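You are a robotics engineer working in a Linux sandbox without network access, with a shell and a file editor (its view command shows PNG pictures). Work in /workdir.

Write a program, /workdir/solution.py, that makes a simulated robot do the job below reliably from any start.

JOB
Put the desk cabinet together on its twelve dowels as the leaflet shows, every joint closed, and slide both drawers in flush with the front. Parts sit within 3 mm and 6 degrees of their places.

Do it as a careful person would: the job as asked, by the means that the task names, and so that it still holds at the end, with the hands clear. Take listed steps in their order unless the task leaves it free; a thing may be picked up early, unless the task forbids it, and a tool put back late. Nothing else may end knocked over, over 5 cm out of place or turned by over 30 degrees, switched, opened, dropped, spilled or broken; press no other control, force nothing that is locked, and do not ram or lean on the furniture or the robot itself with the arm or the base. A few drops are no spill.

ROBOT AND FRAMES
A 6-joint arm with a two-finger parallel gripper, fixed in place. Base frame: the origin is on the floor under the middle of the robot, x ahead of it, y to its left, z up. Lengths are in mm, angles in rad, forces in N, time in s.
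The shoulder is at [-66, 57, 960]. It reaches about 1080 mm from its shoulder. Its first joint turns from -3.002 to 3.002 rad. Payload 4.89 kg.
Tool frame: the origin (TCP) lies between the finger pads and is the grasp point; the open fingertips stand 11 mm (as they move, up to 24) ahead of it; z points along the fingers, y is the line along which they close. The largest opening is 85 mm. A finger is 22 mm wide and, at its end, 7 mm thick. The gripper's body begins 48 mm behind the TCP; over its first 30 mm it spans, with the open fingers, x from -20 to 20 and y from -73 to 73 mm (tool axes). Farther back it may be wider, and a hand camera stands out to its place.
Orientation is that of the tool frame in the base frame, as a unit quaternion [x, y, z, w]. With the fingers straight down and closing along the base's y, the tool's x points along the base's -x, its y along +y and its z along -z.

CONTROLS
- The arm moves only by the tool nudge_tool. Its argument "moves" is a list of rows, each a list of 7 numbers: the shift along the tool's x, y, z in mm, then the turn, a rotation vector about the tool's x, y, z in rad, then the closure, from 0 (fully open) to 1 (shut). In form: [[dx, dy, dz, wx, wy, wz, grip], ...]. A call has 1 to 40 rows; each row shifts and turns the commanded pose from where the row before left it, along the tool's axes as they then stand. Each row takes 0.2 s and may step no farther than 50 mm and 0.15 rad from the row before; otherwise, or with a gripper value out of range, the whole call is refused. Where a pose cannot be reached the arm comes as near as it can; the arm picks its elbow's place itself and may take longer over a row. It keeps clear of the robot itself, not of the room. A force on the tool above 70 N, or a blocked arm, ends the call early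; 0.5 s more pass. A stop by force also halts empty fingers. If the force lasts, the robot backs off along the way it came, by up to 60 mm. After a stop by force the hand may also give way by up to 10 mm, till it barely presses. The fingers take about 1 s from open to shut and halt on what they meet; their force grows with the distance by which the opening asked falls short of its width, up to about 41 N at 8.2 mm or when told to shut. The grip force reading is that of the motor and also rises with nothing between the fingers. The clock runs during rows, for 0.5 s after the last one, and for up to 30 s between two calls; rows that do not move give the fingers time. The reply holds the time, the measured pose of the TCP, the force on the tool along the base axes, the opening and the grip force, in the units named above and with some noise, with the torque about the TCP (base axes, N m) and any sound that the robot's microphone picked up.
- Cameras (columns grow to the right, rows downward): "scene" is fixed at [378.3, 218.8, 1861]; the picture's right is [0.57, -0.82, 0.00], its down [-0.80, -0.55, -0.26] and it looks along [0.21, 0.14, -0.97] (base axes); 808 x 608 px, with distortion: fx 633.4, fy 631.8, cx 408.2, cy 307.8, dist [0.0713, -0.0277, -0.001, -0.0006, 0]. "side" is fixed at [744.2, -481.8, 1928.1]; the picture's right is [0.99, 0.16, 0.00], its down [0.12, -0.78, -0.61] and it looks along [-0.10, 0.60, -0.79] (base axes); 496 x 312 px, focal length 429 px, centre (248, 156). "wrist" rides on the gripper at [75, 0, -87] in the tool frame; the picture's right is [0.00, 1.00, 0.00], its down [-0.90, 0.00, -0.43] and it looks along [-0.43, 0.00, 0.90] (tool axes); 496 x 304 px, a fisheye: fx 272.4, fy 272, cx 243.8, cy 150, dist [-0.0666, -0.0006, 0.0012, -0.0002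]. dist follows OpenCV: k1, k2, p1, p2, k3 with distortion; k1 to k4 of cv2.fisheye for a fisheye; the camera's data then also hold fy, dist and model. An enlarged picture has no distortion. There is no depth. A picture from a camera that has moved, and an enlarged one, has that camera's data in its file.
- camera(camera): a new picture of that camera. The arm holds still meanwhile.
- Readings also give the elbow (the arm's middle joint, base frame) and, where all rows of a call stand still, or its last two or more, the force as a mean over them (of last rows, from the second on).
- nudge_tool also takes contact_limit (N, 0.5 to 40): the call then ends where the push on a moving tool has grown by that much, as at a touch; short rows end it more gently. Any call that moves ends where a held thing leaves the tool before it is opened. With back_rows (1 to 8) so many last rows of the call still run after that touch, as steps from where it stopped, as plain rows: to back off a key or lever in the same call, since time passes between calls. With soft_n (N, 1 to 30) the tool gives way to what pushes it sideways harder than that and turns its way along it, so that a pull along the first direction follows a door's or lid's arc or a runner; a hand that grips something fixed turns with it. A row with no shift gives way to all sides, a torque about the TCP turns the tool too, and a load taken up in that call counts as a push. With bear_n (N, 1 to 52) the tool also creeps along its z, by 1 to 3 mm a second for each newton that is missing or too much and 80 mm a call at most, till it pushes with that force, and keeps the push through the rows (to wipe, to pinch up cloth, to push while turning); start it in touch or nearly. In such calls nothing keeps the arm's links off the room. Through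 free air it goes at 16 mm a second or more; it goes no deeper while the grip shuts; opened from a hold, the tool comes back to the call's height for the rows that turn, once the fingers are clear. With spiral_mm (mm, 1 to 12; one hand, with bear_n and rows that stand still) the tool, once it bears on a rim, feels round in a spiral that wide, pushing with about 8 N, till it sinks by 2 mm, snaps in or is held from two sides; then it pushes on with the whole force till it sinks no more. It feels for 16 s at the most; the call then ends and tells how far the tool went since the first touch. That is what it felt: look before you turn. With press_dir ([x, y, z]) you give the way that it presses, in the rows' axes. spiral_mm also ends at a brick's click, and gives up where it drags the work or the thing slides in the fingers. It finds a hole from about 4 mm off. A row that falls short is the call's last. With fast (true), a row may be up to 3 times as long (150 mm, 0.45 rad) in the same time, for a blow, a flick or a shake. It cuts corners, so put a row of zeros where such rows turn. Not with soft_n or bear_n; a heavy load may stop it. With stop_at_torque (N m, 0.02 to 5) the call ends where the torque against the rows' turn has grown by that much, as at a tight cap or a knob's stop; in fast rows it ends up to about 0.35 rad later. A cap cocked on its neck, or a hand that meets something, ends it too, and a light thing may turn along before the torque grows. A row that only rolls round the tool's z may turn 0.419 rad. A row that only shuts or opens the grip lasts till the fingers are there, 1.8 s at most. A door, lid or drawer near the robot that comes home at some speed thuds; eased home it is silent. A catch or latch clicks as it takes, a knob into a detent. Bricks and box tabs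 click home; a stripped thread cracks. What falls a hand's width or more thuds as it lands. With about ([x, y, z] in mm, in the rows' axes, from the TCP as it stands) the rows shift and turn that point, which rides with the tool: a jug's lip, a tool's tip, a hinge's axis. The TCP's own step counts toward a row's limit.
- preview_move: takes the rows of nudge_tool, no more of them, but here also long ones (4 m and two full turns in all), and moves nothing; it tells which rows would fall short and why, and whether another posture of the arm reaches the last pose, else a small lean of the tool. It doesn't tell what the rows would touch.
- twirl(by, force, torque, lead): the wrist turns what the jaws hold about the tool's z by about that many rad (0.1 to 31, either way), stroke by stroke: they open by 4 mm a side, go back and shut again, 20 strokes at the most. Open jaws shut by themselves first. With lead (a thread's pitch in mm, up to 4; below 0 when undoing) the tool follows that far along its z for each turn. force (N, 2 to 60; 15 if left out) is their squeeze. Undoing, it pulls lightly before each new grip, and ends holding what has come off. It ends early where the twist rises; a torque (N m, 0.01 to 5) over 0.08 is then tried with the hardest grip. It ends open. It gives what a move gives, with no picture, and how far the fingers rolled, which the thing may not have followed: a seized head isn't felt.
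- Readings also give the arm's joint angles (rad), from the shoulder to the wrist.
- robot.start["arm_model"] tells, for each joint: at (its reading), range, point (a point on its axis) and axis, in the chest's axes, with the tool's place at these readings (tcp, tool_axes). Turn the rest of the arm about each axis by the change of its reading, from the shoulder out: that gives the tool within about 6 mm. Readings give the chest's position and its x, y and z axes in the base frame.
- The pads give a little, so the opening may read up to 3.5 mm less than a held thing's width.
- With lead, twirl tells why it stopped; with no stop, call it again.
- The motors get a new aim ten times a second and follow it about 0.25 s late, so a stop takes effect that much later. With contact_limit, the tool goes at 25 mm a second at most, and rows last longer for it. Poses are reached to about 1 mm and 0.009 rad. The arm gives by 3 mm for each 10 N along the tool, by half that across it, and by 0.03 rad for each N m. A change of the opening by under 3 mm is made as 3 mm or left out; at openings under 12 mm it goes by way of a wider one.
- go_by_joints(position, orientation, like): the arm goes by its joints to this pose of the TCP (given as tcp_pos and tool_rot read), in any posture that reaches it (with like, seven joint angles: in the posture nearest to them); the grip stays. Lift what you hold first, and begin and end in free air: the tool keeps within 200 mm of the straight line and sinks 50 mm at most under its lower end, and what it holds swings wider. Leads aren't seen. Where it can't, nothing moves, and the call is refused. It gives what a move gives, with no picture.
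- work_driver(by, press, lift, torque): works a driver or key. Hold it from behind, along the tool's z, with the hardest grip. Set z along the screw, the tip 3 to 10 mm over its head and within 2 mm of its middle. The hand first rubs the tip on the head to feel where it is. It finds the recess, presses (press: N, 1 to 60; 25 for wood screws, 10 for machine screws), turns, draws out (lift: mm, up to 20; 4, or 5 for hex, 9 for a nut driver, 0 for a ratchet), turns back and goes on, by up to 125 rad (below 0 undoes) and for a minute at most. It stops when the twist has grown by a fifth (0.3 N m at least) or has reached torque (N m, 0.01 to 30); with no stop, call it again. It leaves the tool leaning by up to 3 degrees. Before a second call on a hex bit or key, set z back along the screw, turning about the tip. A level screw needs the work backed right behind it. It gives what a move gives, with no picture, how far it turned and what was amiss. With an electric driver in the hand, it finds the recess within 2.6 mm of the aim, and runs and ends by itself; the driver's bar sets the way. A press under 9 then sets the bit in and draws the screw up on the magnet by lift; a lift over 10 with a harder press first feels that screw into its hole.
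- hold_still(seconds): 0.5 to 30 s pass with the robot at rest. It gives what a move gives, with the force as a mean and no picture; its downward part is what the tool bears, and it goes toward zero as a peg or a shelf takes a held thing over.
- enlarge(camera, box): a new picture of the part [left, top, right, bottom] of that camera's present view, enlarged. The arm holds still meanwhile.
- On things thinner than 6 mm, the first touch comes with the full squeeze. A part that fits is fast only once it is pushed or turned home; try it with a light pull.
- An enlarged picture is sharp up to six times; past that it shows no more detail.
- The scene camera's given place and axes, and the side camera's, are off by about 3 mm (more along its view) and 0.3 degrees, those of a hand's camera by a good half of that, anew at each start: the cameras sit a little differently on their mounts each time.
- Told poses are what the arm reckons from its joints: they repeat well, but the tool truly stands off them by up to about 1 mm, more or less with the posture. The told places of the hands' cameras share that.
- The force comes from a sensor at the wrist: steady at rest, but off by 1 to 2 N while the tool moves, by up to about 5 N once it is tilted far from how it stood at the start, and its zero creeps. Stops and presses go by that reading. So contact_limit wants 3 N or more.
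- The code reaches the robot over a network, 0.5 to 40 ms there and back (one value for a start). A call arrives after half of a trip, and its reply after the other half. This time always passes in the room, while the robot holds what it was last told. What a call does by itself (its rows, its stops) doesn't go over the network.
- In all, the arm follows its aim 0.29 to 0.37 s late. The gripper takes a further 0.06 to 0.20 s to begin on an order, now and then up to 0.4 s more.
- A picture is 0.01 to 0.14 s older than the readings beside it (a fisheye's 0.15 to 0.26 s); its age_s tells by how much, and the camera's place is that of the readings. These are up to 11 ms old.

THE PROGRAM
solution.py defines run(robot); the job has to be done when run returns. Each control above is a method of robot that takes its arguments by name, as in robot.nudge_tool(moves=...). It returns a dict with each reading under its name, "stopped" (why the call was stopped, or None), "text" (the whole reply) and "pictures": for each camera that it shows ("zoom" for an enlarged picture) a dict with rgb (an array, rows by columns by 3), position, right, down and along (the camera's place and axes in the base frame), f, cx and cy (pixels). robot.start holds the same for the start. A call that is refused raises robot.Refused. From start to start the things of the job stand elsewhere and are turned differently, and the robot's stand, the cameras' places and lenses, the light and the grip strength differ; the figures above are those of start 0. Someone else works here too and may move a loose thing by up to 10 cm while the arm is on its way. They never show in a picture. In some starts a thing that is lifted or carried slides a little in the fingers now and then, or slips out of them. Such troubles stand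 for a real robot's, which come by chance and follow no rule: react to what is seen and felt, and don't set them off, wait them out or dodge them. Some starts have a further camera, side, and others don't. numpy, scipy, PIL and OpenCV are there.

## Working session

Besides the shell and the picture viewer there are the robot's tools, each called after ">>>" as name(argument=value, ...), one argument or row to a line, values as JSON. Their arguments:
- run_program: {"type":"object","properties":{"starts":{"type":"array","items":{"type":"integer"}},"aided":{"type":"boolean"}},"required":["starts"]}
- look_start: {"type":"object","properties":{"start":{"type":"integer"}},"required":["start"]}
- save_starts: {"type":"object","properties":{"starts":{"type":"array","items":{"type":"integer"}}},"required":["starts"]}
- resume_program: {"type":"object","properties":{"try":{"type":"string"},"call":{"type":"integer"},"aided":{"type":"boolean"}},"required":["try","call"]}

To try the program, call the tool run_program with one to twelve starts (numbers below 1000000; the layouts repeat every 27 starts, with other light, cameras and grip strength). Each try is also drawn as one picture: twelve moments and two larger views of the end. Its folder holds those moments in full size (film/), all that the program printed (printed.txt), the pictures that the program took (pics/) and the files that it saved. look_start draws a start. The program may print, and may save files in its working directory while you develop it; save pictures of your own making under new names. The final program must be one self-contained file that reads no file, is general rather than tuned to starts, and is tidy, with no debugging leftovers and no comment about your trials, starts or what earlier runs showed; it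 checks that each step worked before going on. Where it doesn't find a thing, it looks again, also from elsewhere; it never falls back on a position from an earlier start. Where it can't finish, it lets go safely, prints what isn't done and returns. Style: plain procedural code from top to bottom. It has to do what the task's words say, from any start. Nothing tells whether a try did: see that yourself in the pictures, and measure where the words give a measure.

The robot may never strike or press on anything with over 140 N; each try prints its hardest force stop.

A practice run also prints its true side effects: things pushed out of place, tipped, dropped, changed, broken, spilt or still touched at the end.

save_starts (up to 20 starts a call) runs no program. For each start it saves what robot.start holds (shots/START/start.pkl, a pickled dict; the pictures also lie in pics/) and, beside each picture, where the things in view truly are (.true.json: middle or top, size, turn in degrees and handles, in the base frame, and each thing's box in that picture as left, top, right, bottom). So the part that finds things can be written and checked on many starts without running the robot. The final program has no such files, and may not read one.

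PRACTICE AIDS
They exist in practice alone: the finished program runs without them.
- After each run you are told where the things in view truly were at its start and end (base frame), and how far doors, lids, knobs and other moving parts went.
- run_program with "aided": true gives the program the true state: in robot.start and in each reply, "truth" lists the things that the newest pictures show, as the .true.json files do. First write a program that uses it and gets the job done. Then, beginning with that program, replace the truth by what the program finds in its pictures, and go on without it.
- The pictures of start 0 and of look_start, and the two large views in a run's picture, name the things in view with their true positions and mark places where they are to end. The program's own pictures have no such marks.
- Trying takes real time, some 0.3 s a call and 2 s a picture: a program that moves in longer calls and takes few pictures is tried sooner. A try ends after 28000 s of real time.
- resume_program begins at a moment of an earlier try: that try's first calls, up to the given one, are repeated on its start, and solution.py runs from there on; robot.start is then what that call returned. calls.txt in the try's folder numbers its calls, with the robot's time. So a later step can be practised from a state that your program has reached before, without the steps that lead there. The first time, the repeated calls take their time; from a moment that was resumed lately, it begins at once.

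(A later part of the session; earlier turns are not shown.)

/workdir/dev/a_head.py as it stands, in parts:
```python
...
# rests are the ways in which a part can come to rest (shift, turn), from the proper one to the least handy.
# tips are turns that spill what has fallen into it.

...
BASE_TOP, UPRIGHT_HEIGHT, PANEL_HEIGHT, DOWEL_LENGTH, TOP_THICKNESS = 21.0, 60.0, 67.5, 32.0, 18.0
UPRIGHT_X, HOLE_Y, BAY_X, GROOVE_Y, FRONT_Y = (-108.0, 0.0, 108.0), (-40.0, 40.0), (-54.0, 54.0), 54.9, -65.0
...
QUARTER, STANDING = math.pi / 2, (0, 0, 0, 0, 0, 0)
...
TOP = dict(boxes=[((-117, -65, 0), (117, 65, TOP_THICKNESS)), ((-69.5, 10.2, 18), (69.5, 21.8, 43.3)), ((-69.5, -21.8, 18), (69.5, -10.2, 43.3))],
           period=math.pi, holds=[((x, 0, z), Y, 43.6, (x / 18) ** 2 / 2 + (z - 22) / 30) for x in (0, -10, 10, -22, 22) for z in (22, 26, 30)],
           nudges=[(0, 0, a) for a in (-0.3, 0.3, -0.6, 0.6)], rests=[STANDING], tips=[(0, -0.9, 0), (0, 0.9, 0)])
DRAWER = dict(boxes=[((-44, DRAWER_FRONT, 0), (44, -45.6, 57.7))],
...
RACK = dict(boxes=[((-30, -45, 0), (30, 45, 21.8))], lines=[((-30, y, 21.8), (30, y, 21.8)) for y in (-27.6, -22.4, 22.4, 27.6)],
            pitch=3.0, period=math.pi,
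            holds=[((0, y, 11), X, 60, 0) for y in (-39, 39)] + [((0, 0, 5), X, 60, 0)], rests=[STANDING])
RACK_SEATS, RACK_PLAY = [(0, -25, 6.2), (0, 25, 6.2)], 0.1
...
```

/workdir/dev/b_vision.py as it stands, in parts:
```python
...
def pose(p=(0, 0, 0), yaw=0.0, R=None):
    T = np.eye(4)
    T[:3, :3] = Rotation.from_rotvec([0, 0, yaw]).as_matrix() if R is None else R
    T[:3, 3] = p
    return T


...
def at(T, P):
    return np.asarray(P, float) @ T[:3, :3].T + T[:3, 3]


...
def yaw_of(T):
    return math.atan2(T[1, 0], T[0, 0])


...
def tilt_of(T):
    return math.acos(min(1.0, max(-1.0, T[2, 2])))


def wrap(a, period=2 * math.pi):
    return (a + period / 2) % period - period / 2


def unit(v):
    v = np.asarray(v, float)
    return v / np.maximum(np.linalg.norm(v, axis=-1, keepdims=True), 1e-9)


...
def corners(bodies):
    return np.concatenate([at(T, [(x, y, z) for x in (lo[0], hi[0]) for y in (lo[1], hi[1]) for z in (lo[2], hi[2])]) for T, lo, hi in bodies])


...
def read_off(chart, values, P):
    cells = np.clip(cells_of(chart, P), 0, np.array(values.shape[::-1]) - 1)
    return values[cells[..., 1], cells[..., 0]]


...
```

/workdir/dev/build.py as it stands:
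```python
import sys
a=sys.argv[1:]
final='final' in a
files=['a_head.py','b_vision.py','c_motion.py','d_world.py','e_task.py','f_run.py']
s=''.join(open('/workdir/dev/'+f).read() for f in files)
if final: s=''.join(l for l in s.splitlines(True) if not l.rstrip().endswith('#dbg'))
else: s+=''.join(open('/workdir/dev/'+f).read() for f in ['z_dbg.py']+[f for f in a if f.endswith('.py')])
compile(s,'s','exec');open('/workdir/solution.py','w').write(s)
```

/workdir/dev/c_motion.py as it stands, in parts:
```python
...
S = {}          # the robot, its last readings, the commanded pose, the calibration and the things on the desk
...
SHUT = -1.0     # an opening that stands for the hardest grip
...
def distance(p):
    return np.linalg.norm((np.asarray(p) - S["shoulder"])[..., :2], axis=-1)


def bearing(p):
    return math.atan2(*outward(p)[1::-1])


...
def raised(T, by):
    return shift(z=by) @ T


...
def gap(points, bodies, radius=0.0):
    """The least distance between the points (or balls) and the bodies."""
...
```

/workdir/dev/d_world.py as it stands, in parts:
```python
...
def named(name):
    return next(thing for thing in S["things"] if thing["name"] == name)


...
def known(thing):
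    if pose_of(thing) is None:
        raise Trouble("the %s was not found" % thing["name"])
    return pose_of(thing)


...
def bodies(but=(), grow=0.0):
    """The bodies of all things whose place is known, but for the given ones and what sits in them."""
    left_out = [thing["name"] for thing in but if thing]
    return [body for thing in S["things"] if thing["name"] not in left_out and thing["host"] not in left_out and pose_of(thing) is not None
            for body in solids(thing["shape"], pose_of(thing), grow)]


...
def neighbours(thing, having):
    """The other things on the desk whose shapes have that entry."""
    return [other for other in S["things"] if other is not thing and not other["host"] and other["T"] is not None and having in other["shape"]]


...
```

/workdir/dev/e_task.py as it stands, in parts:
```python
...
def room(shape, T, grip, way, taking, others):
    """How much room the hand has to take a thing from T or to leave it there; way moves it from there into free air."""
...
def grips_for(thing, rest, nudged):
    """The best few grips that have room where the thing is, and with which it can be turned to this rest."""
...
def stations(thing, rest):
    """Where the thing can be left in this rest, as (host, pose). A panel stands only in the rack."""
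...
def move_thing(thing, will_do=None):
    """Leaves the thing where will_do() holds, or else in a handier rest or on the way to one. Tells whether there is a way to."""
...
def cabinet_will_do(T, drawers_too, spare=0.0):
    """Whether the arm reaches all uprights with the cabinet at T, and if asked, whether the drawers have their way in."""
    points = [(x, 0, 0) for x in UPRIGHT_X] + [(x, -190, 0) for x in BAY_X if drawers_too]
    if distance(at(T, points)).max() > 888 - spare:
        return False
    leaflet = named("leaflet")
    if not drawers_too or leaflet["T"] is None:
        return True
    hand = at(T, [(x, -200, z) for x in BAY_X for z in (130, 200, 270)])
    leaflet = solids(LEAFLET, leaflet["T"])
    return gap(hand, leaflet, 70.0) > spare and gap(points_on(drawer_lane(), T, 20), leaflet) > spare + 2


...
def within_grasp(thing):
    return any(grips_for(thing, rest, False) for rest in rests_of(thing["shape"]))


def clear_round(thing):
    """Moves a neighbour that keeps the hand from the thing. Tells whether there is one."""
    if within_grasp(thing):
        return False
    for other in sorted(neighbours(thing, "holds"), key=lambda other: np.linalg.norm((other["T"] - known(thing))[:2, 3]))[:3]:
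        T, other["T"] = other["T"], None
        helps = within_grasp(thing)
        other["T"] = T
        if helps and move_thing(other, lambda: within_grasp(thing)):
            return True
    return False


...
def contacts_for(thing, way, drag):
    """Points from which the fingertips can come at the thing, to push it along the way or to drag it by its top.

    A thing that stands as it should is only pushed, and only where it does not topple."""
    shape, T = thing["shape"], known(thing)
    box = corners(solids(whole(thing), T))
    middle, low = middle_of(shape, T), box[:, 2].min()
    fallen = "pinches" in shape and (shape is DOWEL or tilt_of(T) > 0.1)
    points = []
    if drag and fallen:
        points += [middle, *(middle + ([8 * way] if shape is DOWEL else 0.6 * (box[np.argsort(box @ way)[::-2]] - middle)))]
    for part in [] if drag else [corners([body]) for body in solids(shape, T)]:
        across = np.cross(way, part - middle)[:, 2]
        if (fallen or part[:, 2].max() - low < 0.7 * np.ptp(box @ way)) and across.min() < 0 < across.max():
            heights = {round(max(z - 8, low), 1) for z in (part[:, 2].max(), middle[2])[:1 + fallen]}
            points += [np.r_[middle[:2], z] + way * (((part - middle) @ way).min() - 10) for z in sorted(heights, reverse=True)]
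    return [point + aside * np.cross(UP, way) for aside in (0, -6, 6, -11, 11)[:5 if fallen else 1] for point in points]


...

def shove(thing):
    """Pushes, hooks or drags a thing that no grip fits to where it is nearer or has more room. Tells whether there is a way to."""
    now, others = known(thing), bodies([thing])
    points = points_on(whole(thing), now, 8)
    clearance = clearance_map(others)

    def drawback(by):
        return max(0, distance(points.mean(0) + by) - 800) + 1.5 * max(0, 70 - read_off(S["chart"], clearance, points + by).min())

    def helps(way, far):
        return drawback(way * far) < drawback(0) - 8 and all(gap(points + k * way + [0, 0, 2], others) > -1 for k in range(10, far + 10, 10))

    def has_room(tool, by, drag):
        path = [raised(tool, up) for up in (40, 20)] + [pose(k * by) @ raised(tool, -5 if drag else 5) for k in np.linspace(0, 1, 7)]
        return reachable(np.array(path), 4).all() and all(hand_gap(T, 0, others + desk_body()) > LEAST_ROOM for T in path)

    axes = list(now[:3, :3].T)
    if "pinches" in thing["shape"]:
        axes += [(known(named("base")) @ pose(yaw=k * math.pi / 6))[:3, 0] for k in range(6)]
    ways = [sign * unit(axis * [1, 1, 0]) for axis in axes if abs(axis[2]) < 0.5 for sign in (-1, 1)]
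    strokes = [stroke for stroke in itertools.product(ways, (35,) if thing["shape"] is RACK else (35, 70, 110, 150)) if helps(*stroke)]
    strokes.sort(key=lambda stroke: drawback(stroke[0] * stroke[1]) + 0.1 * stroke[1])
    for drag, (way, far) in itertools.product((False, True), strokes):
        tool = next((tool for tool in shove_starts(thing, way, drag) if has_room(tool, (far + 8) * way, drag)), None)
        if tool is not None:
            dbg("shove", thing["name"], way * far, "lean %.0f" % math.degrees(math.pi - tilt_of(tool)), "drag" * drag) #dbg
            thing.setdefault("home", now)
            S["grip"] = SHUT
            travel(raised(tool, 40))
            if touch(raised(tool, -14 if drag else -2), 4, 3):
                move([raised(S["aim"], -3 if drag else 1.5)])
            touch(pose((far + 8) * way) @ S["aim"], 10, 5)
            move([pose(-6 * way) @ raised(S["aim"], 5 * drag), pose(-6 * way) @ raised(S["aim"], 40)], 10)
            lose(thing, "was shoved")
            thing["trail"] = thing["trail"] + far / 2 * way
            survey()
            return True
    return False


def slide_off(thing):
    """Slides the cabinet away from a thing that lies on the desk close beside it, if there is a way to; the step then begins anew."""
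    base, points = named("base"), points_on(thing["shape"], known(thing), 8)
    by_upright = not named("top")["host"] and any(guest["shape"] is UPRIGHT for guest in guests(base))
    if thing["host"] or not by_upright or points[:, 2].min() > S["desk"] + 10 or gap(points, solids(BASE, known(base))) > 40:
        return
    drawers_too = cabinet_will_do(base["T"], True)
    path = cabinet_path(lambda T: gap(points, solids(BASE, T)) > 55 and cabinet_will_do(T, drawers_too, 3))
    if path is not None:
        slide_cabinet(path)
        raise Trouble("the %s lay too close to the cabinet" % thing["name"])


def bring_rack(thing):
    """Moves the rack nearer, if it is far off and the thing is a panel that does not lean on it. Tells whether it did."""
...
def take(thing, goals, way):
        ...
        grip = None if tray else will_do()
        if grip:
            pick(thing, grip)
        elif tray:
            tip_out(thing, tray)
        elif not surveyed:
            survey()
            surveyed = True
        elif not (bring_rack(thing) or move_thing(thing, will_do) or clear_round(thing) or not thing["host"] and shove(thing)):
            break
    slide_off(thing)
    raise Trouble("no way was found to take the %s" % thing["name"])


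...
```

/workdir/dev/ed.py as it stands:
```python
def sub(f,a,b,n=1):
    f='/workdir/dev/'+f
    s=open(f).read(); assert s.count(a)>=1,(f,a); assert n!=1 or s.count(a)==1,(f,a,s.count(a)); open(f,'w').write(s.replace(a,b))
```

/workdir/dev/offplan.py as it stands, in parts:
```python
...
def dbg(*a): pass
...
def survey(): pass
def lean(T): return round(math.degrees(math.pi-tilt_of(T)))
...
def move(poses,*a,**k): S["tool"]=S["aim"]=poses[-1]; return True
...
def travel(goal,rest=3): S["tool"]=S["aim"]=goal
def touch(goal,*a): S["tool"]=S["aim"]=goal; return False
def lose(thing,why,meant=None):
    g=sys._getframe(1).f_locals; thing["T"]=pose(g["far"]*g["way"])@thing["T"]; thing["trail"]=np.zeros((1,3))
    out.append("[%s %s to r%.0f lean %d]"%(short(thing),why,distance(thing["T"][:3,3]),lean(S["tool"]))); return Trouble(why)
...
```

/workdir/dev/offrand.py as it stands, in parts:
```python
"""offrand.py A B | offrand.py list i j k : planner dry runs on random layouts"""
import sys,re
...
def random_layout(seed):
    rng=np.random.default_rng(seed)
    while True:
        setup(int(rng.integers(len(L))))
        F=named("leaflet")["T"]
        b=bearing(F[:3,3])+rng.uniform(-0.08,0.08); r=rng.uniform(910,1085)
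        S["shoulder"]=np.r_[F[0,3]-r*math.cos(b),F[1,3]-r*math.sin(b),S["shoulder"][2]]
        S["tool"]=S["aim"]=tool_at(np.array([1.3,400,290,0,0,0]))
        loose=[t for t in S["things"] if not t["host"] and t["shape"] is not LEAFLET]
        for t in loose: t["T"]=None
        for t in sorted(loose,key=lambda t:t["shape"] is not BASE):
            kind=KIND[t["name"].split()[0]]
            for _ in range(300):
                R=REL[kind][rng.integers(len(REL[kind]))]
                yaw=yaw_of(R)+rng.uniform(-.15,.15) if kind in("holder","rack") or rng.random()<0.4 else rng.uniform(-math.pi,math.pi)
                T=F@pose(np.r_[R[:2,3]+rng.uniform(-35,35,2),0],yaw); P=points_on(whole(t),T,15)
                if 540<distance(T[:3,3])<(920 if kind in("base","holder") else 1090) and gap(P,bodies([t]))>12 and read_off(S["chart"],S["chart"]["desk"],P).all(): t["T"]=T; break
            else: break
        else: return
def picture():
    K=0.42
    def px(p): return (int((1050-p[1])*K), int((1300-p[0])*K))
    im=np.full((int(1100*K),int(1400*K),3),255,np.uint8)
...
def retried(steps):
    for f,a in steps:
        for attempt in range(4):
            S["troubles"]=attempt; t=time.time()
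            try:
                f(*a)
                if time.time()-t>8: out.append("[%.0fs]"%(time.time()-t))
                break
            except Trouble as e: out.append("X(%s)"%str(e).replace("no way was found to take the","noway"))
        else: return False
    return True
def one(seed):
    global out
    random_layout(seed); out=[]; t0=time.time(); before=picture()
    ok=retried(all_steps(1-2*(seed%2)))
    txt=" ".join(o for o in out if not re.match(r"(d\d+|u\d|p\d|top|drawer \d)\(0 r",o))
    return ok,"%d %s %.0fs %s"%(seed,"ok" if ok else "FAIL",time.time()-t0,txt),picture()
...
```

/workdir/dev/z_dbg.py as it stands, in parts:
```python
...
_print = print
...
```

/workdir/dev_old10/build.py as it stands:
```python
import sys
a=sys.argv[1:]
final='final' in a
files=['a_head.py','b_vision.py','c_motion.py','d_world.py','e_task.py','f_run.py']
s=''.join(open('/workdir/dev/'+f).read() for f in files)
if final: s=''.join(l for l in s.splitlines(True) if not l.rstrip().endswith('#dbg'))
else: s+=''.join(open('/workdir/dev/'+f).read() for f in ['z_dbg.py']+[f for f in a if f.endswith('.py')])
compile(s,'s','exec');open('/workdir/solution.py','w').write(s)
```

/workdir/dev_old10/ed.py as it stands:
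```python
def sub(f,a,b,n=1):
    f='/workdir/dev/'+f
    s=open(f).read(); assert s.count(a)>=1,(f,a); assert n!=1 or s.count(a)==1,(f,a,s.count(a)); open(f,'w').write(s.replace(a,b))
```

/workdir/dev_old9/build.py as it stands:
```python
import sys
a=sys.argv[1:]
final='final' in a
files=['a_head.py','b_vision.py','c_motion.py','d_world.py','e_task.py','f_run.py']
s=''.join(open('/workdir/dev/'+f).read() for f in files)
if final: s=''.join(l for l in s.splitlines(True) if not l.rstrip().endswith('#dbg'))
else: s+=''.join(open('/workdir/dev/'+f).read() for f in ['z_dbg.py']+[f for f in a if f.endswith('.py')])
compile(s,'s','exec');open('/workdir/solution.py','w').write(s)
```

```bash
cd /workdir/dev && python3 - <<'E'
from ed import sub
sub('offrand.py','(920 if kind in("base","holder") else 1090) and gap(P,bodies([t]))>12','dict(base=905,holder=860,rack=1020,up=1045,drawer=1078,top=1060)[kind] and gap(P,bodies([t]))>15')
sub('offrand.py','''            except Trouble as e: out''','''            except (Trouble,ValueError,IndexError) as e: out''')
sub('e_task.py','''    """Whether the arm reaches all uprights with the cabinet at T, and if asked, whether the drawers have their way in."""
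    points = [(x, 0, 0) for x in UPRIGHT_X] + [(x, -190, 0) for x in BAY_X if drawers_too]
''','''    """Whether the arm reaches all uprights and panels with the cabinet at T, and if asked, whether the drawers have their way in."""
    points = [(x, 0, 0) for x in UPRIGHT_X] + [(x, y, 0) for x in BAY_X for y in (40, -190)[:1 + drawers_too]]
''')
sub('e_task.py','''def clear_round(thing):
    """Moves a neighbour that keeps the hand from the thing. Tells whether there is one."""
    if within_grasp(thing):
        return False
    for other in sorted(neighbours(thing, "holds"), key=lambda other: np.linalg.norm((other["T"] - known(thing))[:2, 3]))[:3]:
        T, other["T"] = other["T"], None
        helps = within_grasp(thing)
        other["T"] = T
        if helps and move_thing(other, lambda: within_grasp(thing)):
            return True
    return False
''','''def clear_round(thing, can_get_at):
    """Moves a neighbour that keeps the hand from the thing, until can_get_at(thing) holds. Tells whether there is one."""
    if within_grasp(thing):
        return False
    for other in sorted(neighbours(thing, "holds"), key=lambda other: np.linalg.norm((other["T"] - known(thing))[:2, 3]))[:3]:
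        T, other["T"] = other["T"], None
        helps = other["name"] != thing["host"] and can_get_at(thing)
        other["T"] = T
        if helps and move_thing(other, lambda: can_get_at(thing)):
            return True
    return False
''')
sub('e_task.py','''    A thing that stands as it should is only pushed, and only where it does not topple."""''',
'''    A thing that stands as it should is only pushed, and only where it does not topple; but the top is flat enough to be dragged."""''')
sub('e_task.py','''    for part in [] if drag else [corners([body])''','''    if drag and shape is TOP:
        points += sorted(at(T, [(x, y, TOP_THICKNESS) for x in (0, -90, 90) for y in (-45, 45)]), key=lambda p: -unit(p - middle) @ way)[:2]
    for part in [] if drag else [corners([body])''')
sub('e_task.py','''def shove(thing):
    """Pushes, hooks or drags a thing that no grip fits to where it is nearer or has more room. Tells whether there is a way to."""
''','''def plan_shove(thing):
    """A stroke that leaves a loose thing nearer or with more room, as (tool pose at its start, way, length, drag); or None."""
''')
sub('e_task.py','''    def drawback(by):
        return max(0, distance(points.mean(0) + by) - 800) + 1.5 * max(0, 70 - read_off(S["chart"], clearance, points + by).min())

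    def helps(way, far):
        return drawback(way * far) < drawback(0) - 8 and all(gap(points + k * way + [0, 0, 2], others) > -1 for k in range(10, far + 10, 10))
''','''    def drawback(by):
        far, least = distance(points.mean(0) + by), read_off(S["chart"], clearance, points + by).min()
        return max(0, far - 800) + 3 * max(0, far - 970) + 1.5 * max(0, 70 - least)

    def helps(way, far):
        return drawback(way * far) < drawback(0) - 8 and all(gap(points + k * way + [0, 0, 2], others) > -1 for k in range(10, far + 10, 10))
''')
sub('e_task.py','''    if "pinches" in thing["shape"]:
        axes +=''','''    if "pinches" in thing["shape"] or thing["shape"] is TOP:
        axes +=''')
s=open('e_task.py').read()
a=s.index('        if tool is not None:\n            dbg("shove"'); b=s.index('def slide_off')
s=s[:a]+'''        if tool is not None:
            return tool, way, far, drag
    return None


def shove(thing):
    """Pushes, hooks or drags a thing that no grip fits. Tells whether there is a way to."""
    stroke = plan_shove(thing)
    if stroke is None:
        return False
    tool, way, far, drag = stroke
    dbg("shove", thing["name"], way * far, "lean %.0f" % math.degrees(math.pi - tilt_of(tool)), "drag" * drag) #dbg
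    thing.setdefault("home", thing["T"])
    S["grip"] = SHUT
    travel(raised(tool, 40))
    if touch(raised(tool, -14 if drag else -2), 4, 3):
        move([raised(S["aim"], -3 if drag else 1.5)])
    touch(pose((far + 8) * way) @ S["aim"], 10, 5)
    move([pose(-6 * way) @ raised(S["aim"], 5 * drag), pose(-6 * way) @ raised(S["aim"], 40)], 10)
    lose(thing, "was shoved")
    thing["trail"] = thing["trail"] + far / 2 * way
    survey()
    return True


'''+s[b:]
open('e_task.py','w').write(s)
sub('e_task.py','''        elif not (bring_rack(thing) or move_thing(thing, will_do) or clear_round(thing) or not thing["host"] and shove(thing)):
            break
''','''        elif bring_rack(thing) or move_thing(thing, will_do) or clear_round(thing, within_grasp):
            continue
        elif thing["host"] or not (shove(thing) or clear_round(thing, plan_shove)):
            break
''')
E
sed -n '/^def contacts_for/,/^def slide_off/p' e_task.py
```

```text
def contacts_for(thing, way, drag):
    """Points from which the fingertips can come at the thing, to push it along the way or to drag it by its top.

    A thing that stands as it should is only pushed, and only where it does not topple; but the top is flat enough to be dragged."""
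    shape, T = thing["shape"], known(thing)
    box = corners(solids(whole(thing), T))
    middle, low = middle_of(shape, T), box[:, 2].min()
    fallen = "pinches" in shape and (shape is DOWEL or tilt_of(T) > 0.1)
    points = []
    if drag and fallen:
        points += [middle, *(middle + ([8 * way] if shape is DOWEL else 0.6 * (box[np.argsort(box @ way)[::-2]] - middle)))]
    if drag and shape is TOP:
        points += sorted(at(T, [(x, y, TOP_THICKNESS) for x in (0, -90, 90) for y in (-45, 45)]), key=lambda p: -unit(p - middle) @ way)[:2]
    for part in [] if drag else [corners([body]) for body in solids(shape, T)]:
        across = np.cross(way, part - middle)[:, 2]
        if (fallen or part[:, 2].max() - low < 0.7 * np.ptp(box @ way)) and across.min() < 0 < across.max():
            heights = {round(max(z - 8, low), 1) for z in (part[:, 2].max(), middle[2])[:1 + fallen]}
            points += [np.r_[middle[:2], z] + way * (((part - middle) @ way).min() - 10) for z in sorted(heights, reverse=True)]
    return [point + aside * np.cross(UP, way) for aside in (0, -6, 6, -11, 11)[:5 if fallen else 1] for point in points]


def shove_starts(thing, way, drag):
    """The tool poses from which the shut fingers can move the thing along the way, the handiest first."""
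    own, others = solids(whole(thing), known(thing)), bodies([thing])
    yaws = [bearing(known(thing)[:3, 3]) + turn for turn in sorted(np.arange(-5, 7) * math.pi / 6, key=abs)]
    yaws += [yaw_of(known(named("base"))) + k * QUARTER for k in range(4)]
    inward = -np.array(UP) if drag else way
    for point, lean, yaw in itertools.product(contacts_for(thing, way, drag), (0, 0.3, 0.6, 0.9), yaws):
        tools = np.array([fingers_at(point - back * inward, yaw, lean) for back in range(0, 30, 4)])
        tool = next((tool for tool in tools[reachable(tools, 4)] if hand_gap(tool, 0, own) > 4), None)
        if tool is not None and hand_gap(pose(14 * inward) @ tool, 0, own) < 0 and hand_gap(raised(tool, 5), 0, others) > LEAST_ROOM:
            yield tool


def plan_shove(thing):
    """A stroke that leaves a loose thing nearer or with more room, as (tool pose at its start, way, length, drag); or None."""
    now, others = known(thing), bodies([thing])
    points = points_on(whole(thing), now, 8)
    clearance = clearance_map(others)

    def drawback(by):
        far, least = distance(points.mean(0) + by), read_off(S["chart"], clearance, points + by).min()
        return max(0, far - 800) + 3 * max(0, far - 970) + 1.5 * max(0, 70 - least)

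    def helps(way, far):
        return drawback(way * far) < drawback(0) - 8 and all(gap(points + k * way + [0, 0, 2], others) > -1 for k in range(10, far + 10, 10))

    def has_room(tool, by, drag):
        path = [raised(tool, up) for up in (40, 20)] + [pose(k * by) @ raised(tool, -5 if drag else 5) for k in np.linspace(0, 1, 7)]
        return reachable(np.array(path), 4).all() and all(hand_gap(T, 0, others + desk_body()) > LEAST_ROOM for T in path)

    axes = list(now[:3, :3].T)
    if "pinches" in thing["shape"] or thing["shape"] is TOP:
        axes += [(known(named("base")) @ pose(yaw=k * math.pi / 6))[:3, 0] for k in range(6)]
    ways = [sign * unit(axis * [1, 1, 0]) for axis in axes if abs(axis[2]) < 0.5 for sign in (-1, 1)]
    strokes = [stroke for stroke in itertools.product(ways, (35,) if thing["shape"] is RACK else (35, 70, 110, 150)) if helps(*stroke)]
    strokes.sort(key=lambda stroke: drawback(stroke[0] * stroke[1]) + 0.1 * stroke[1])
    for drag, (way, far) in itertools.product((False, True), strokes):
        tool = next((tool for tool in shove_starts(thing, way, drag) if has_room(tool, (far + 8) * way, drag)), None)
        if tool is not None:
            return tool, way, far, drag
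    return None


def shove(thing):
    """Pushes, hooks or drags a thing that no grip fits. Tells whether there is a way to."""
    stroke = plan_shove(thing)
    if stroke is None:
        return False
    tool, way, far, drag = stroke
    dbg("shove", thing["name"], way * far, "lean %.0f" % math.degrees(math.pi - tilt_of(tool)), "drag" * drag) #dbg
    thing.setdefault("home", thing["T"])
    S["grip"] = SHUT
    travel(raised(tool, 40))
    if touch(raised(tool, -14 if drag else -2), 4, 3):
        move([raised(S["aim"], -3 if drag else 1.5)])
    touch(pose((far + 8) * way) @ S["aim"], 10, 5)
    move([pose(-6 * way) @ raised(S["aim"], 5 * drag), pose(-6 * way) @ raised(S["aim"], 40)], 10)
    lose(thing, "was shoved")
    thing["trail"] = thing["trail"] + far / 2 * way
    survey()
    return True


def slide_off(thing):
```

```bash
cd /workdir/dev && python3 build.py && export OMP_NUM_THREADS=1 OPENBLAS_NUM_THREADS=1; python3 offplan.py 1 15; (python3 offrand.py 0 120 > r0.txt 2>&1 & python3 offrand.py 120 240 > r1.txt 2>&1; wait); cat r0.txt r1.txt | wc -l; grep -h -v " ok " r0.txt r1.txt | sed 's/d[0-9]*([0-9]* r[0-9]) -> base lean [0-9]*; //g' | cut -c1-330
```

```text
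15 8s u1(0 r8) u2(0 r8) u3(30 r8) -> base lean 30; p2(0 r8) rack(0 r8) -> desk r786 rest0 lean 0; p1(0 r8) [top was shoved to r979 lean 52] top(40 r8) -> base lean 40; drawer 1(0 r3) drawer 2(40 r6) -> desk r868 rest0 lean 40; drawer 2(0 r3) rack(0 r8) -> desk r918 rest0 lean 0;
Still running in the background as job /tmp/bash_jobs.1000/cc5d74c5151c (pid 5630).
```

```bash
cd /workdir/dev && tail -n +2 /tmp/bash_jobs.1000/cc5d74c5151c/stdout; echo; grep -h " ok " r0.txt r1.txt | grep -E "X\(|shoved|NO CAB" | sed 's/d[0-9]*([0-9]* r[0-9]) -> base lean [0-9]*; //g' | cut -c1-260
```

```text
240
0 FAIL 20s [top was shoved to r1010 lean 34] [top was shoved to r980 lean 17] X(noway top) X(noway top) X(noway top) X(noway top)
13 FAIL 11s SLIDE [   0. -195.] -42 n19; rack(10 r3) -> desk r872 rest0 lean 10; [u2 was shoved to r1040 lean 52] X(noway upright 2) X(noway upright 2) X(noway upright 2) X(noway upright 2)
91 FAIL 13s SLIDE [-75. -60.] -71 n14; u3(20 r8) -> base lean 20; SLIDE [ 15. -30.] -100 n17; X(noway drawer 2) X(noway drawer 2) X(noway drawer 2) X(noway drawer 2)
210 FAIL 18s [top was shoved to r969 lean 34] X(noway top) X(noway top) X(noway top) X(noway top)

3 ok 19s NO CABINET PATH u3(10 r8) -> base lean 10; SLIDE [ -60. -105.] 57 n11; [top was shoved to r989 lean 34] top(40n r8) -> desk r805 rest0 lean 40; drawer 2(10 r8) -> desk r877 rest0 lean 10; drawer 1(20 r8) -> desk r874 rest0 lean 20;
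26 ok 20s [u1 was shoved to r971 lean 52] u1(38n r5) -> desk r774 rest0 lean 30; u3(20 r8) -> base lean 20; SLIDE [-30.   0.] -7 n5; p1(10 r8) -> base lean 10; -> desk r814 rest0 lean 0; [11s]
40 ok 12s SLIDE [-45. -30.] -14 n6; [top was shoved to r951 lean 34] top(30n r7) -> desk r875 rest0 lean 30; drawer 2(30 r7) -> desk r871 rest0 lean 30;
101 ok 12s SLIDE [-30. -45.] 7 n6; rack(0 r7) -> desk r744 rest0 lean 0; [top was shoved to r961 lean 34] top(30n r7) -> desk r855 rest0 lean 30; drawer 1(30 r8) -> desk r867 rest0 lean 30; drawer 1(10 r3) rack(0 r8) -> desk r921 rest0 lean 0;
107 ok 9s p2(10 r8) -> base lean 10; p1(20 r7) -> base lean 20; rack(10 r8) -> desk r874 rest0 lean 10; [drawer 2 was shoved to r986 lean 52] drawer 2(20 r8) -> desk r786 rest0 lean 20; drawer 1(10 r3) rack(10 r8) -> desk r952 rest0 lean 10;
114 ok 13s u3(20 r8) -> base lean 20; [top was shoved to r972 lean 52] [top was shoved to r877 lean 34] drawer 1(20 r8) -> desk r869 rest0 lean 20; drawer 2(10 r3)
147 ok 18s u3(20 r4) -> base lean 20; SLIDE [-30.   0.] 14 n5; top(10 r7) -> base lean 10; drawer 2(10 r8) -> desk r858 rest0 lean 10; [9s] [drawer 1 was shoved to r1006 lean 52] drawer 1(20 r8) -> desk r877 rest0 lean 20;
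151 ok 8s u3(20 r8) -> base lean 20; p2(10 r8) -> base lean 10; p1(20 r8) -> base lean 20; drawer 2(40 r6) -> desk r872 rest0 lean 40; [drawer 1 was shoved to r930 lean 52]
174 ok 15s SLIDE [-45. -30.] -14 n6; SLIDE [-30. -30.] 35 n8; [top was shoved to r900 lean 52] drawer 1(10 r8) -> desk r866 rest0 lean 10; drawer 2(40 r3) -> desk r866 rest0 lean 40; drawer 2(10 r3)
236 ok 15s NO CABINET PATH u3(10 r8) -> base lean 10; SLIDE [-90.   0.] 7 n9; p1(10 r8) -> base lean 10; drawer 1(20 r7) -> desk r871 rest0 lean 20; drawer 2(40 r6) -> desk r849 rest0 lean 40;
239 ok 13s SLIDE [-45. -30.] 21 n6; SLIDE [-45. -45.] -57 n11; [top was shoved to r1049 lean 52] [top was shoved to r966 lean 34] top(20 r8) -> base lean 20; drawer 1(10 r3)
```

```bash
cd /workdir/dev && export OMP_NUM_THREADS=1 OPENBLAS_NUM_THREADS=1; sed -i 's/(1050-p\[1\])/(1200-p[1])/' offrand.py; timeout 570 python3 offrand.py list 0 210 13 91 3 114 | cut -c1-20; cat > y1.py <<'E'
import sys; sys.argv=["x","lib"]
exec(open('/workdir/dev/offrand.py').read())
for seed in (0,210):
    one(seed); S["troubles"]=0
    top=named("top"); T=top["T"]
    _print(distance(T[:3,3]), math.degrees(wrap(yaw_of(T)-bearing(T[:3,3]),math.pi)))
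    for nudged in (False,True):
        g=grips_for(top,np.eye(4),nudged); _print(nudged,len(g),[lean(T@x["take"]) for x in g])
        if g:
            st=stations(top,np.eye(4)); _print(len(st),[(round(distance(P[:3,3])),round(math.degrees(wrap(yaw_of(P)-bearing(P[:3,3]))))) for _,P in st[:40]])
E
python3 y1.py
```

```text
0 FAIL 18s d4(10 r4)
210 FAIL 19s [top wa
13 FAIL 13s d12(10 r
91 FAIL 15s d12(20 r
3 ok 21s d9(20 r6) -
114 ok 15s u3(20 r8)
979.697563564548 85.16847290702339
False 0 []
True 0 []
968.5990492430149 -86.6050358540297
False 0 []
True 0 []
```

View /workdir/pics/a.png

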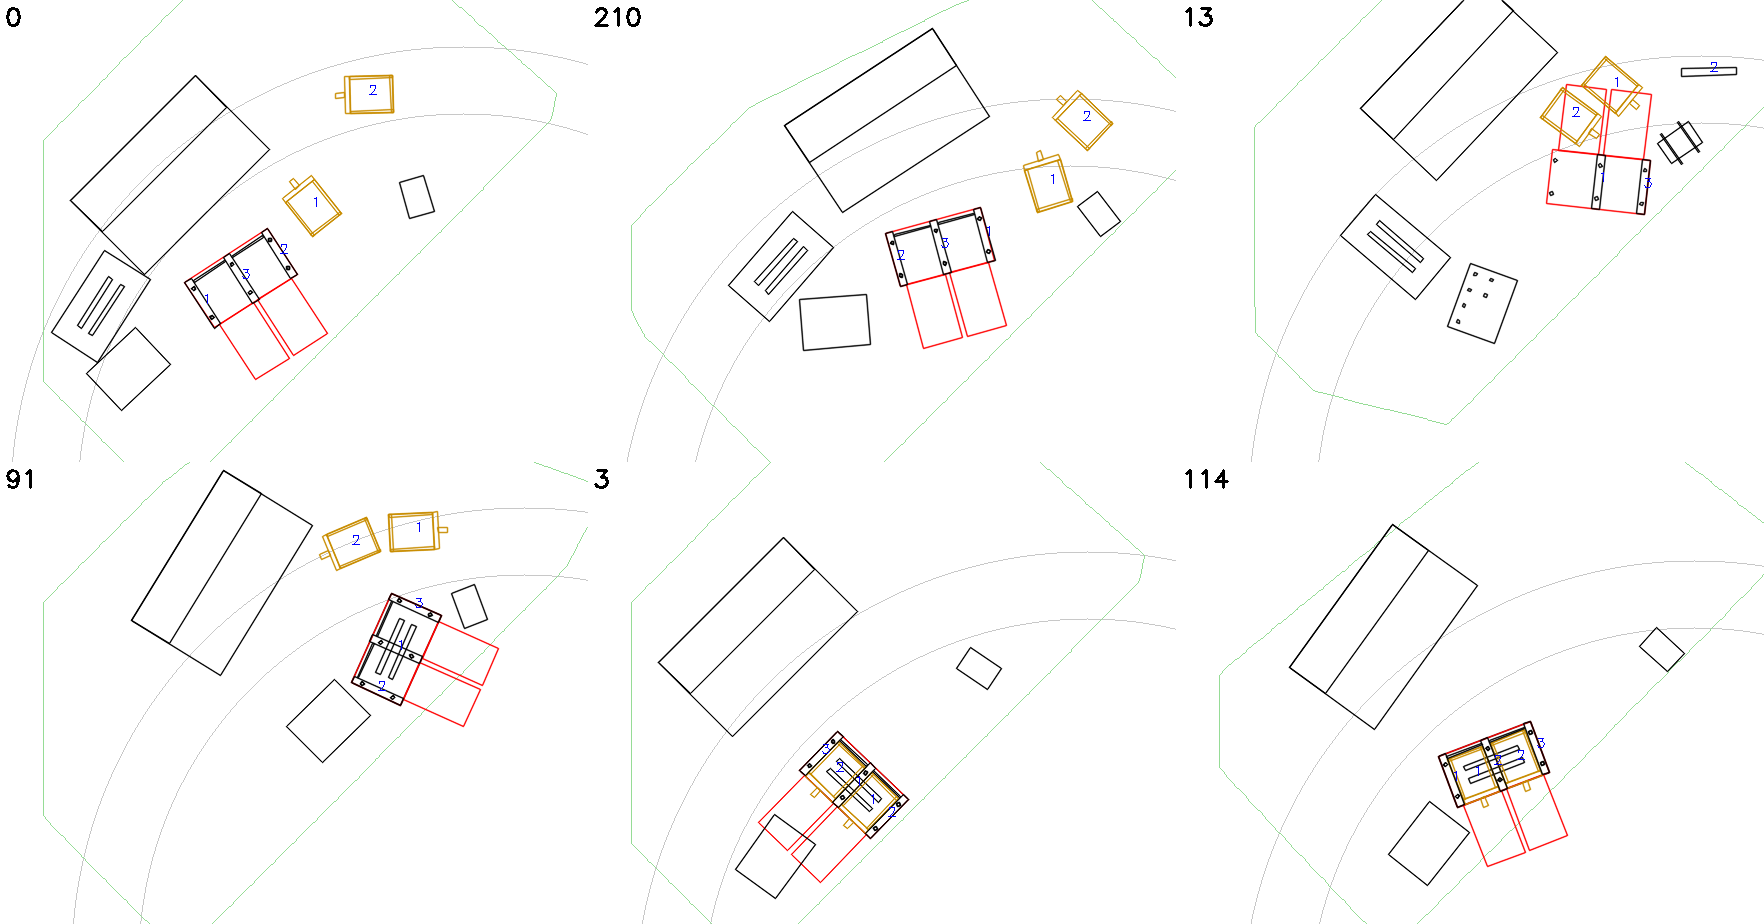

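```bash
cd /workdir/dev && python3 - <<'E'
from ed import sub
sub('e_task.py','3 * max(0, far - 970)','3 * max(0, far - 940)')
sub('e_task.py','itertools.product(ways, (35,) if thing["shape"] is RACK else (35, 70, 110, 150))','itertools.product(ways, thing["shape"].get("strokes", (35, 70, 110, 150)))')
sub('a_head.py','# tips are turns that spill what has fallen into it.','# tips are turns that spill what has fallen into it, strokes the lengths by which it may be shoved.')
sub('a_head.py','rests=[STANDING], tips=[(0, -0.9, 0), (0, 0.9, 0)])','rests=[STANDING], tips=[(0, -0.9, 0), (0, 0.9, 0)],\n           strokes=[18, 35, 50, 70, 110, 150])')
sub('a_head.py','[((0, 0, 5), X, 60, 0)], rests=[STANDING])','[((0, 0, 5), X, 60, 0)], rests=[STANDING], strokes=[35])')
E
python3 build.py; export OMP_NUM_THREADS=1 OPENBLAS_NUM_THREADS=1; (python3 offrand.py list 0 210 3 40 101 114 & python3 offplan.py 1 15; python3 offrand.py list 174 239 26 107; wait) | sed 's/d[0-9]*([0-9]* r[0-9]) -> base lean [0-9]*; //g' | cut -c1-260
```

```text
15 9s u1(0 r8) u2(0 r8) u3(30 r8) -> base lean 30; p2(0 r8) rack(0 r8) -> desk r786 rest0 lean 0; p1(0 r8) [top was shoved to r979 lean 52] top(40 r8) -> base lean 40; drawer 1(0 r3) drawer 2(40 r6) -> desk r868 rest0 lean 40; drawer 2(0 r3) rack(0 r8) -> desk
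0 FAIL 21s [top was shoved to r997 lean 34] [top was shoved to r988 lean 34] X(noway top) X(noway top) X(noway top) X(noway top)
174 ok 17s SLIDE [-45. -30.] -14 n6; SLIDE [-30. -30.] 35 n8; [top was shoved to r900 lean 52] drawer 1(10 r8) -> desk r866 rest0 lean 10; drawer 2(40 r3) -> desk r866 rest0 lean 40; drawer 2(10 r3)
210 ok 17s [top was shoved to r949 lean 34] top(20n r4) -> desk r866 rest0 lean 20; -> desk r858 rest0 lean 0; drawer 2(30 r8) -> desk r878 rest0 lean 30; drawer 2(10 r3)
239 ok 16s SLIDE [-45. -30.] 21 n6; SLIDE [-45. -45.] -57 n11; [top was shoved to r1048 lean 52] [top was shoved to r966 lean 34] top(20 r8) -> base lean 20; drawer 1(10 r3)
3 ok 23s NO CABINET PATH u3(10 r8) -> base lean 10; SLIDE [ -60. -105.] 57 n11; [top was shoved to r1010 lean 52] [top was shoved to r976 lean 34] top(30n r7) -> desk r805 rest0 lean 30; drawer 2(10 r8) -> desk r877 rest0 lean 10; drawer 1(20 r8) -> desk r874 
26 ok 23s [u1 was shoved to r971 lean 52] u1(38n r5) -> desk r774 rest0 lean 30; u3(20 r8) -> base lean 20; SLIDE [-30.   0.] -7 n5; p1(10 r8) -> base lean 10; -> desk r814 rest0 lean 0; [13s]
40 ok 14s SLIDE [-45. -30.] -14 n6; [top was shoved to r922 lean 34] top(10n r7) -> desk r875 rest0 lean 10; drawer 2(30 r7) -> desk r871 rest0 lean 30;
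107 ok 11s p2(10 r8) -> base lean 10; p1(20 r7) -> base lean 20; rack(10 r8) -> desk r874 rest0 lean 10; [drawer 2 was shoved to r986 lean 52] drawer 2(20 r8) -> desk r786 rest0 lean 20; drawer 1(10 r3) rack(10 r8) -> desk r952 rest0 lean 10;
101 ok 15s SLIDE [-30. -45.] 7 n6; rack(0 r7) -> desk r744 rest0 lean 0; [top was shoved to r930 lean 34] top(30 r7) -> base lean 30; drawer 1(30 r8) -> desk r867 rest0 lean 30; drawer 1(10 r3) rack(0 r8) -> desk r921 rest0 lean 0;
114 ok 15s u3(20 r8) -> base lean 20; [top was shoved to r972 lean 52] [top was shoved to r877 lean 34] drawer 1(20 r8) -> desk r869 rest0 lean 20; drawer 2(10 r3)
```

>>> run_program(
  starts=[15,20],
)

```text
start 15: the program ran to its end; ended at 1380 s after 730 calls; force stops 0; side effects: none; picture: runs/043_start15/film.png
truly, at the start (base frame, mm): cabinet base middle [674.0, 468.0, 750.0], turned 46.0 degrees; beech dowel middle [486.0, 633.0, 762.0], turned -31.0 degrees; beech dowel middle [521.0, 613.0, 762.0], turned -31.0 degrees; beech dowel middle [555.0, 592.0, 762.0], turned -31.0 degrees; beech dowel middle [589.0, 572.0, 762.0], turned -31.0 degrees; beech dowel middle [507.0, 667.0, 762.0], turned -31.0 degrees; beech dowel middle [541.0, 647.0, 762.0], turned -31.0 degrees; beech dowel middle [575.0, 627.0, 762.0], turned -31.0 degrees; beech dowel middle [610.0, 606.0, 762.0], turned -31.0 degrees; beech dowel middle [527.0, 702.0, 762.0], turned -31.0 degrees; beech dowel middle [561.0, 681.0, 762.0], turned -31.0 degrees; beech dowel middle [596.0, 661.0, 762.0], turned -31.0 degrees; beech dowel middle [630.0, 641.0, 762.0], turned -31.0 degrees; cabinet upright middle [1072.0, 15.0, 770.0], turned 140.0 degrees; cabinet upright middle [748.0, 285.0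, 770.0], turned 87.0 degrees; cabinet upright middle [935.0, 57.0, 770.0], turned 45.0 degrees
truly, at the end (base frame, mm): cabinet base middle [673.0, 467.0, 750.0], turned 46.0 degrees; cabinet upright middle [747.0, 546.0, 791.0], turned 46.0 degrees; cabinet upright middle [672.0, 467.0, 791.0], turned 46.0 degrees; cabinet upright middle [598.0, 389.0, 791.0], turned 47.0 degrees; thin back panel middle [597.0, 464.0, 786.0], turned 46.0 degrees; yellow drawer middle [649.0, 415.0, 790.0], turned 46.0 degrees; thin back panel middle [668.0, 546.0, 786.0], turned -134.0 degrees; teal drawer middle [724.0, 493.0, 790.0], turned 47.0 degrees; cabinet top middle [672.0, 468.0, 843.0], turned 46.0 degrees
[1380] The cabinet is together and both drawers are in.

start 20: the program ran to its end; ended at 902 s after 500 calls; force stops 0; side effects: none; picture: runs/043_start20/film.png
truly, at the start (base frame, mm): cabinet base middle [703.0, 467.0, 750.0], turned 134.0 degrees; beech dowel middle [382.0, 604.0, 762.0], turned -71.0 degrees; beech dowel middle [396.0, 566.0, 762.0], turned -71.0 degrees; beech dowel middle [409.0, 529.0, 762.0], turned -71.0 degrees; beech dowel middle [422.0, 491.0, 762.0], turned -71.0 degrees; beech dowel middle [420.0, 617.0, 762.0], turned -71.0 degrees; beech dowel middle [433.0, 580.0, 762.0], turned -71.0 degrees; beech dowel middle [447.0, 542.0, 762.0], turned -71.0 degrees; beech dowel middle [460.0, 504.0, 762.0], turned -71.0 degrees; beech dowel middle [458.0, 631.0, 762.0], turned -71.0 degrees; beech dowel middle [471.0, 593.0, 762.0], turned -71.0 degrees; beech dowel middle [484.0, 555.0, 762.0], turned -71.0 degrees; beech dowel middle [498.0, 517.0, 762.0], turned -71.0 degrees; cabinet upright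 middle [730.0, 151.0, 770.0], turned -153.0 degrees; cabinet upright middle [870.0, 130.0, 770.0], turned -31.0 degrees; cabinet upright middle [558.0, 421.0, 770.0], turned 58.0 degrees
truly, at the end (base frame, mm): cabinet base middle [599.0, 378.0, 750.0], turned 136.0 degrees; cabinet upright middle [677.0, 303.0, 791.0], turned -44.0 degrees; cabinet upright middle [522.0, 454.0, 791.0], turned -44.0 degrees; cabinet upright middle [600.0, 378.0, 791.0], turned 135.0 degrees; thin back panel middle [600.0, 301.0, 786.0], turned -44.0 degrees; yellow drawer middle [652.0, 354.0, 790.0], turned 135.0 degrees; thin back panel middle [523.0, 377.0, 786.0], turned -44.0 degrees; teal drawer middle [573.0, 430.0, 790.0], turned 136.0 degrees; cabinet top middle [599.0, 378.0, 843.0], turned 135.0 degrees
[902] The cabinet is together and both drawers are in.
```

```bash
cd /workdir; awk '/STEP.*top/,0' runs/043_start15/log.txt | grep -v "check \|in hand" | cut -c1-170 | head -70; echo; grep -n "" runs/041_start20/calls.txt | sed -n '400,662p' | cut -c1-90 | awk 'NR%1==0' | head -5
```

```text
400:400 687.6 s go_by_joints
401:401 688.7 s nudge_tool
402:402 690.9 s nudge_tool
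403:403 691.8 s nudge_tool
404:404 697.4 s nudge_tool
```

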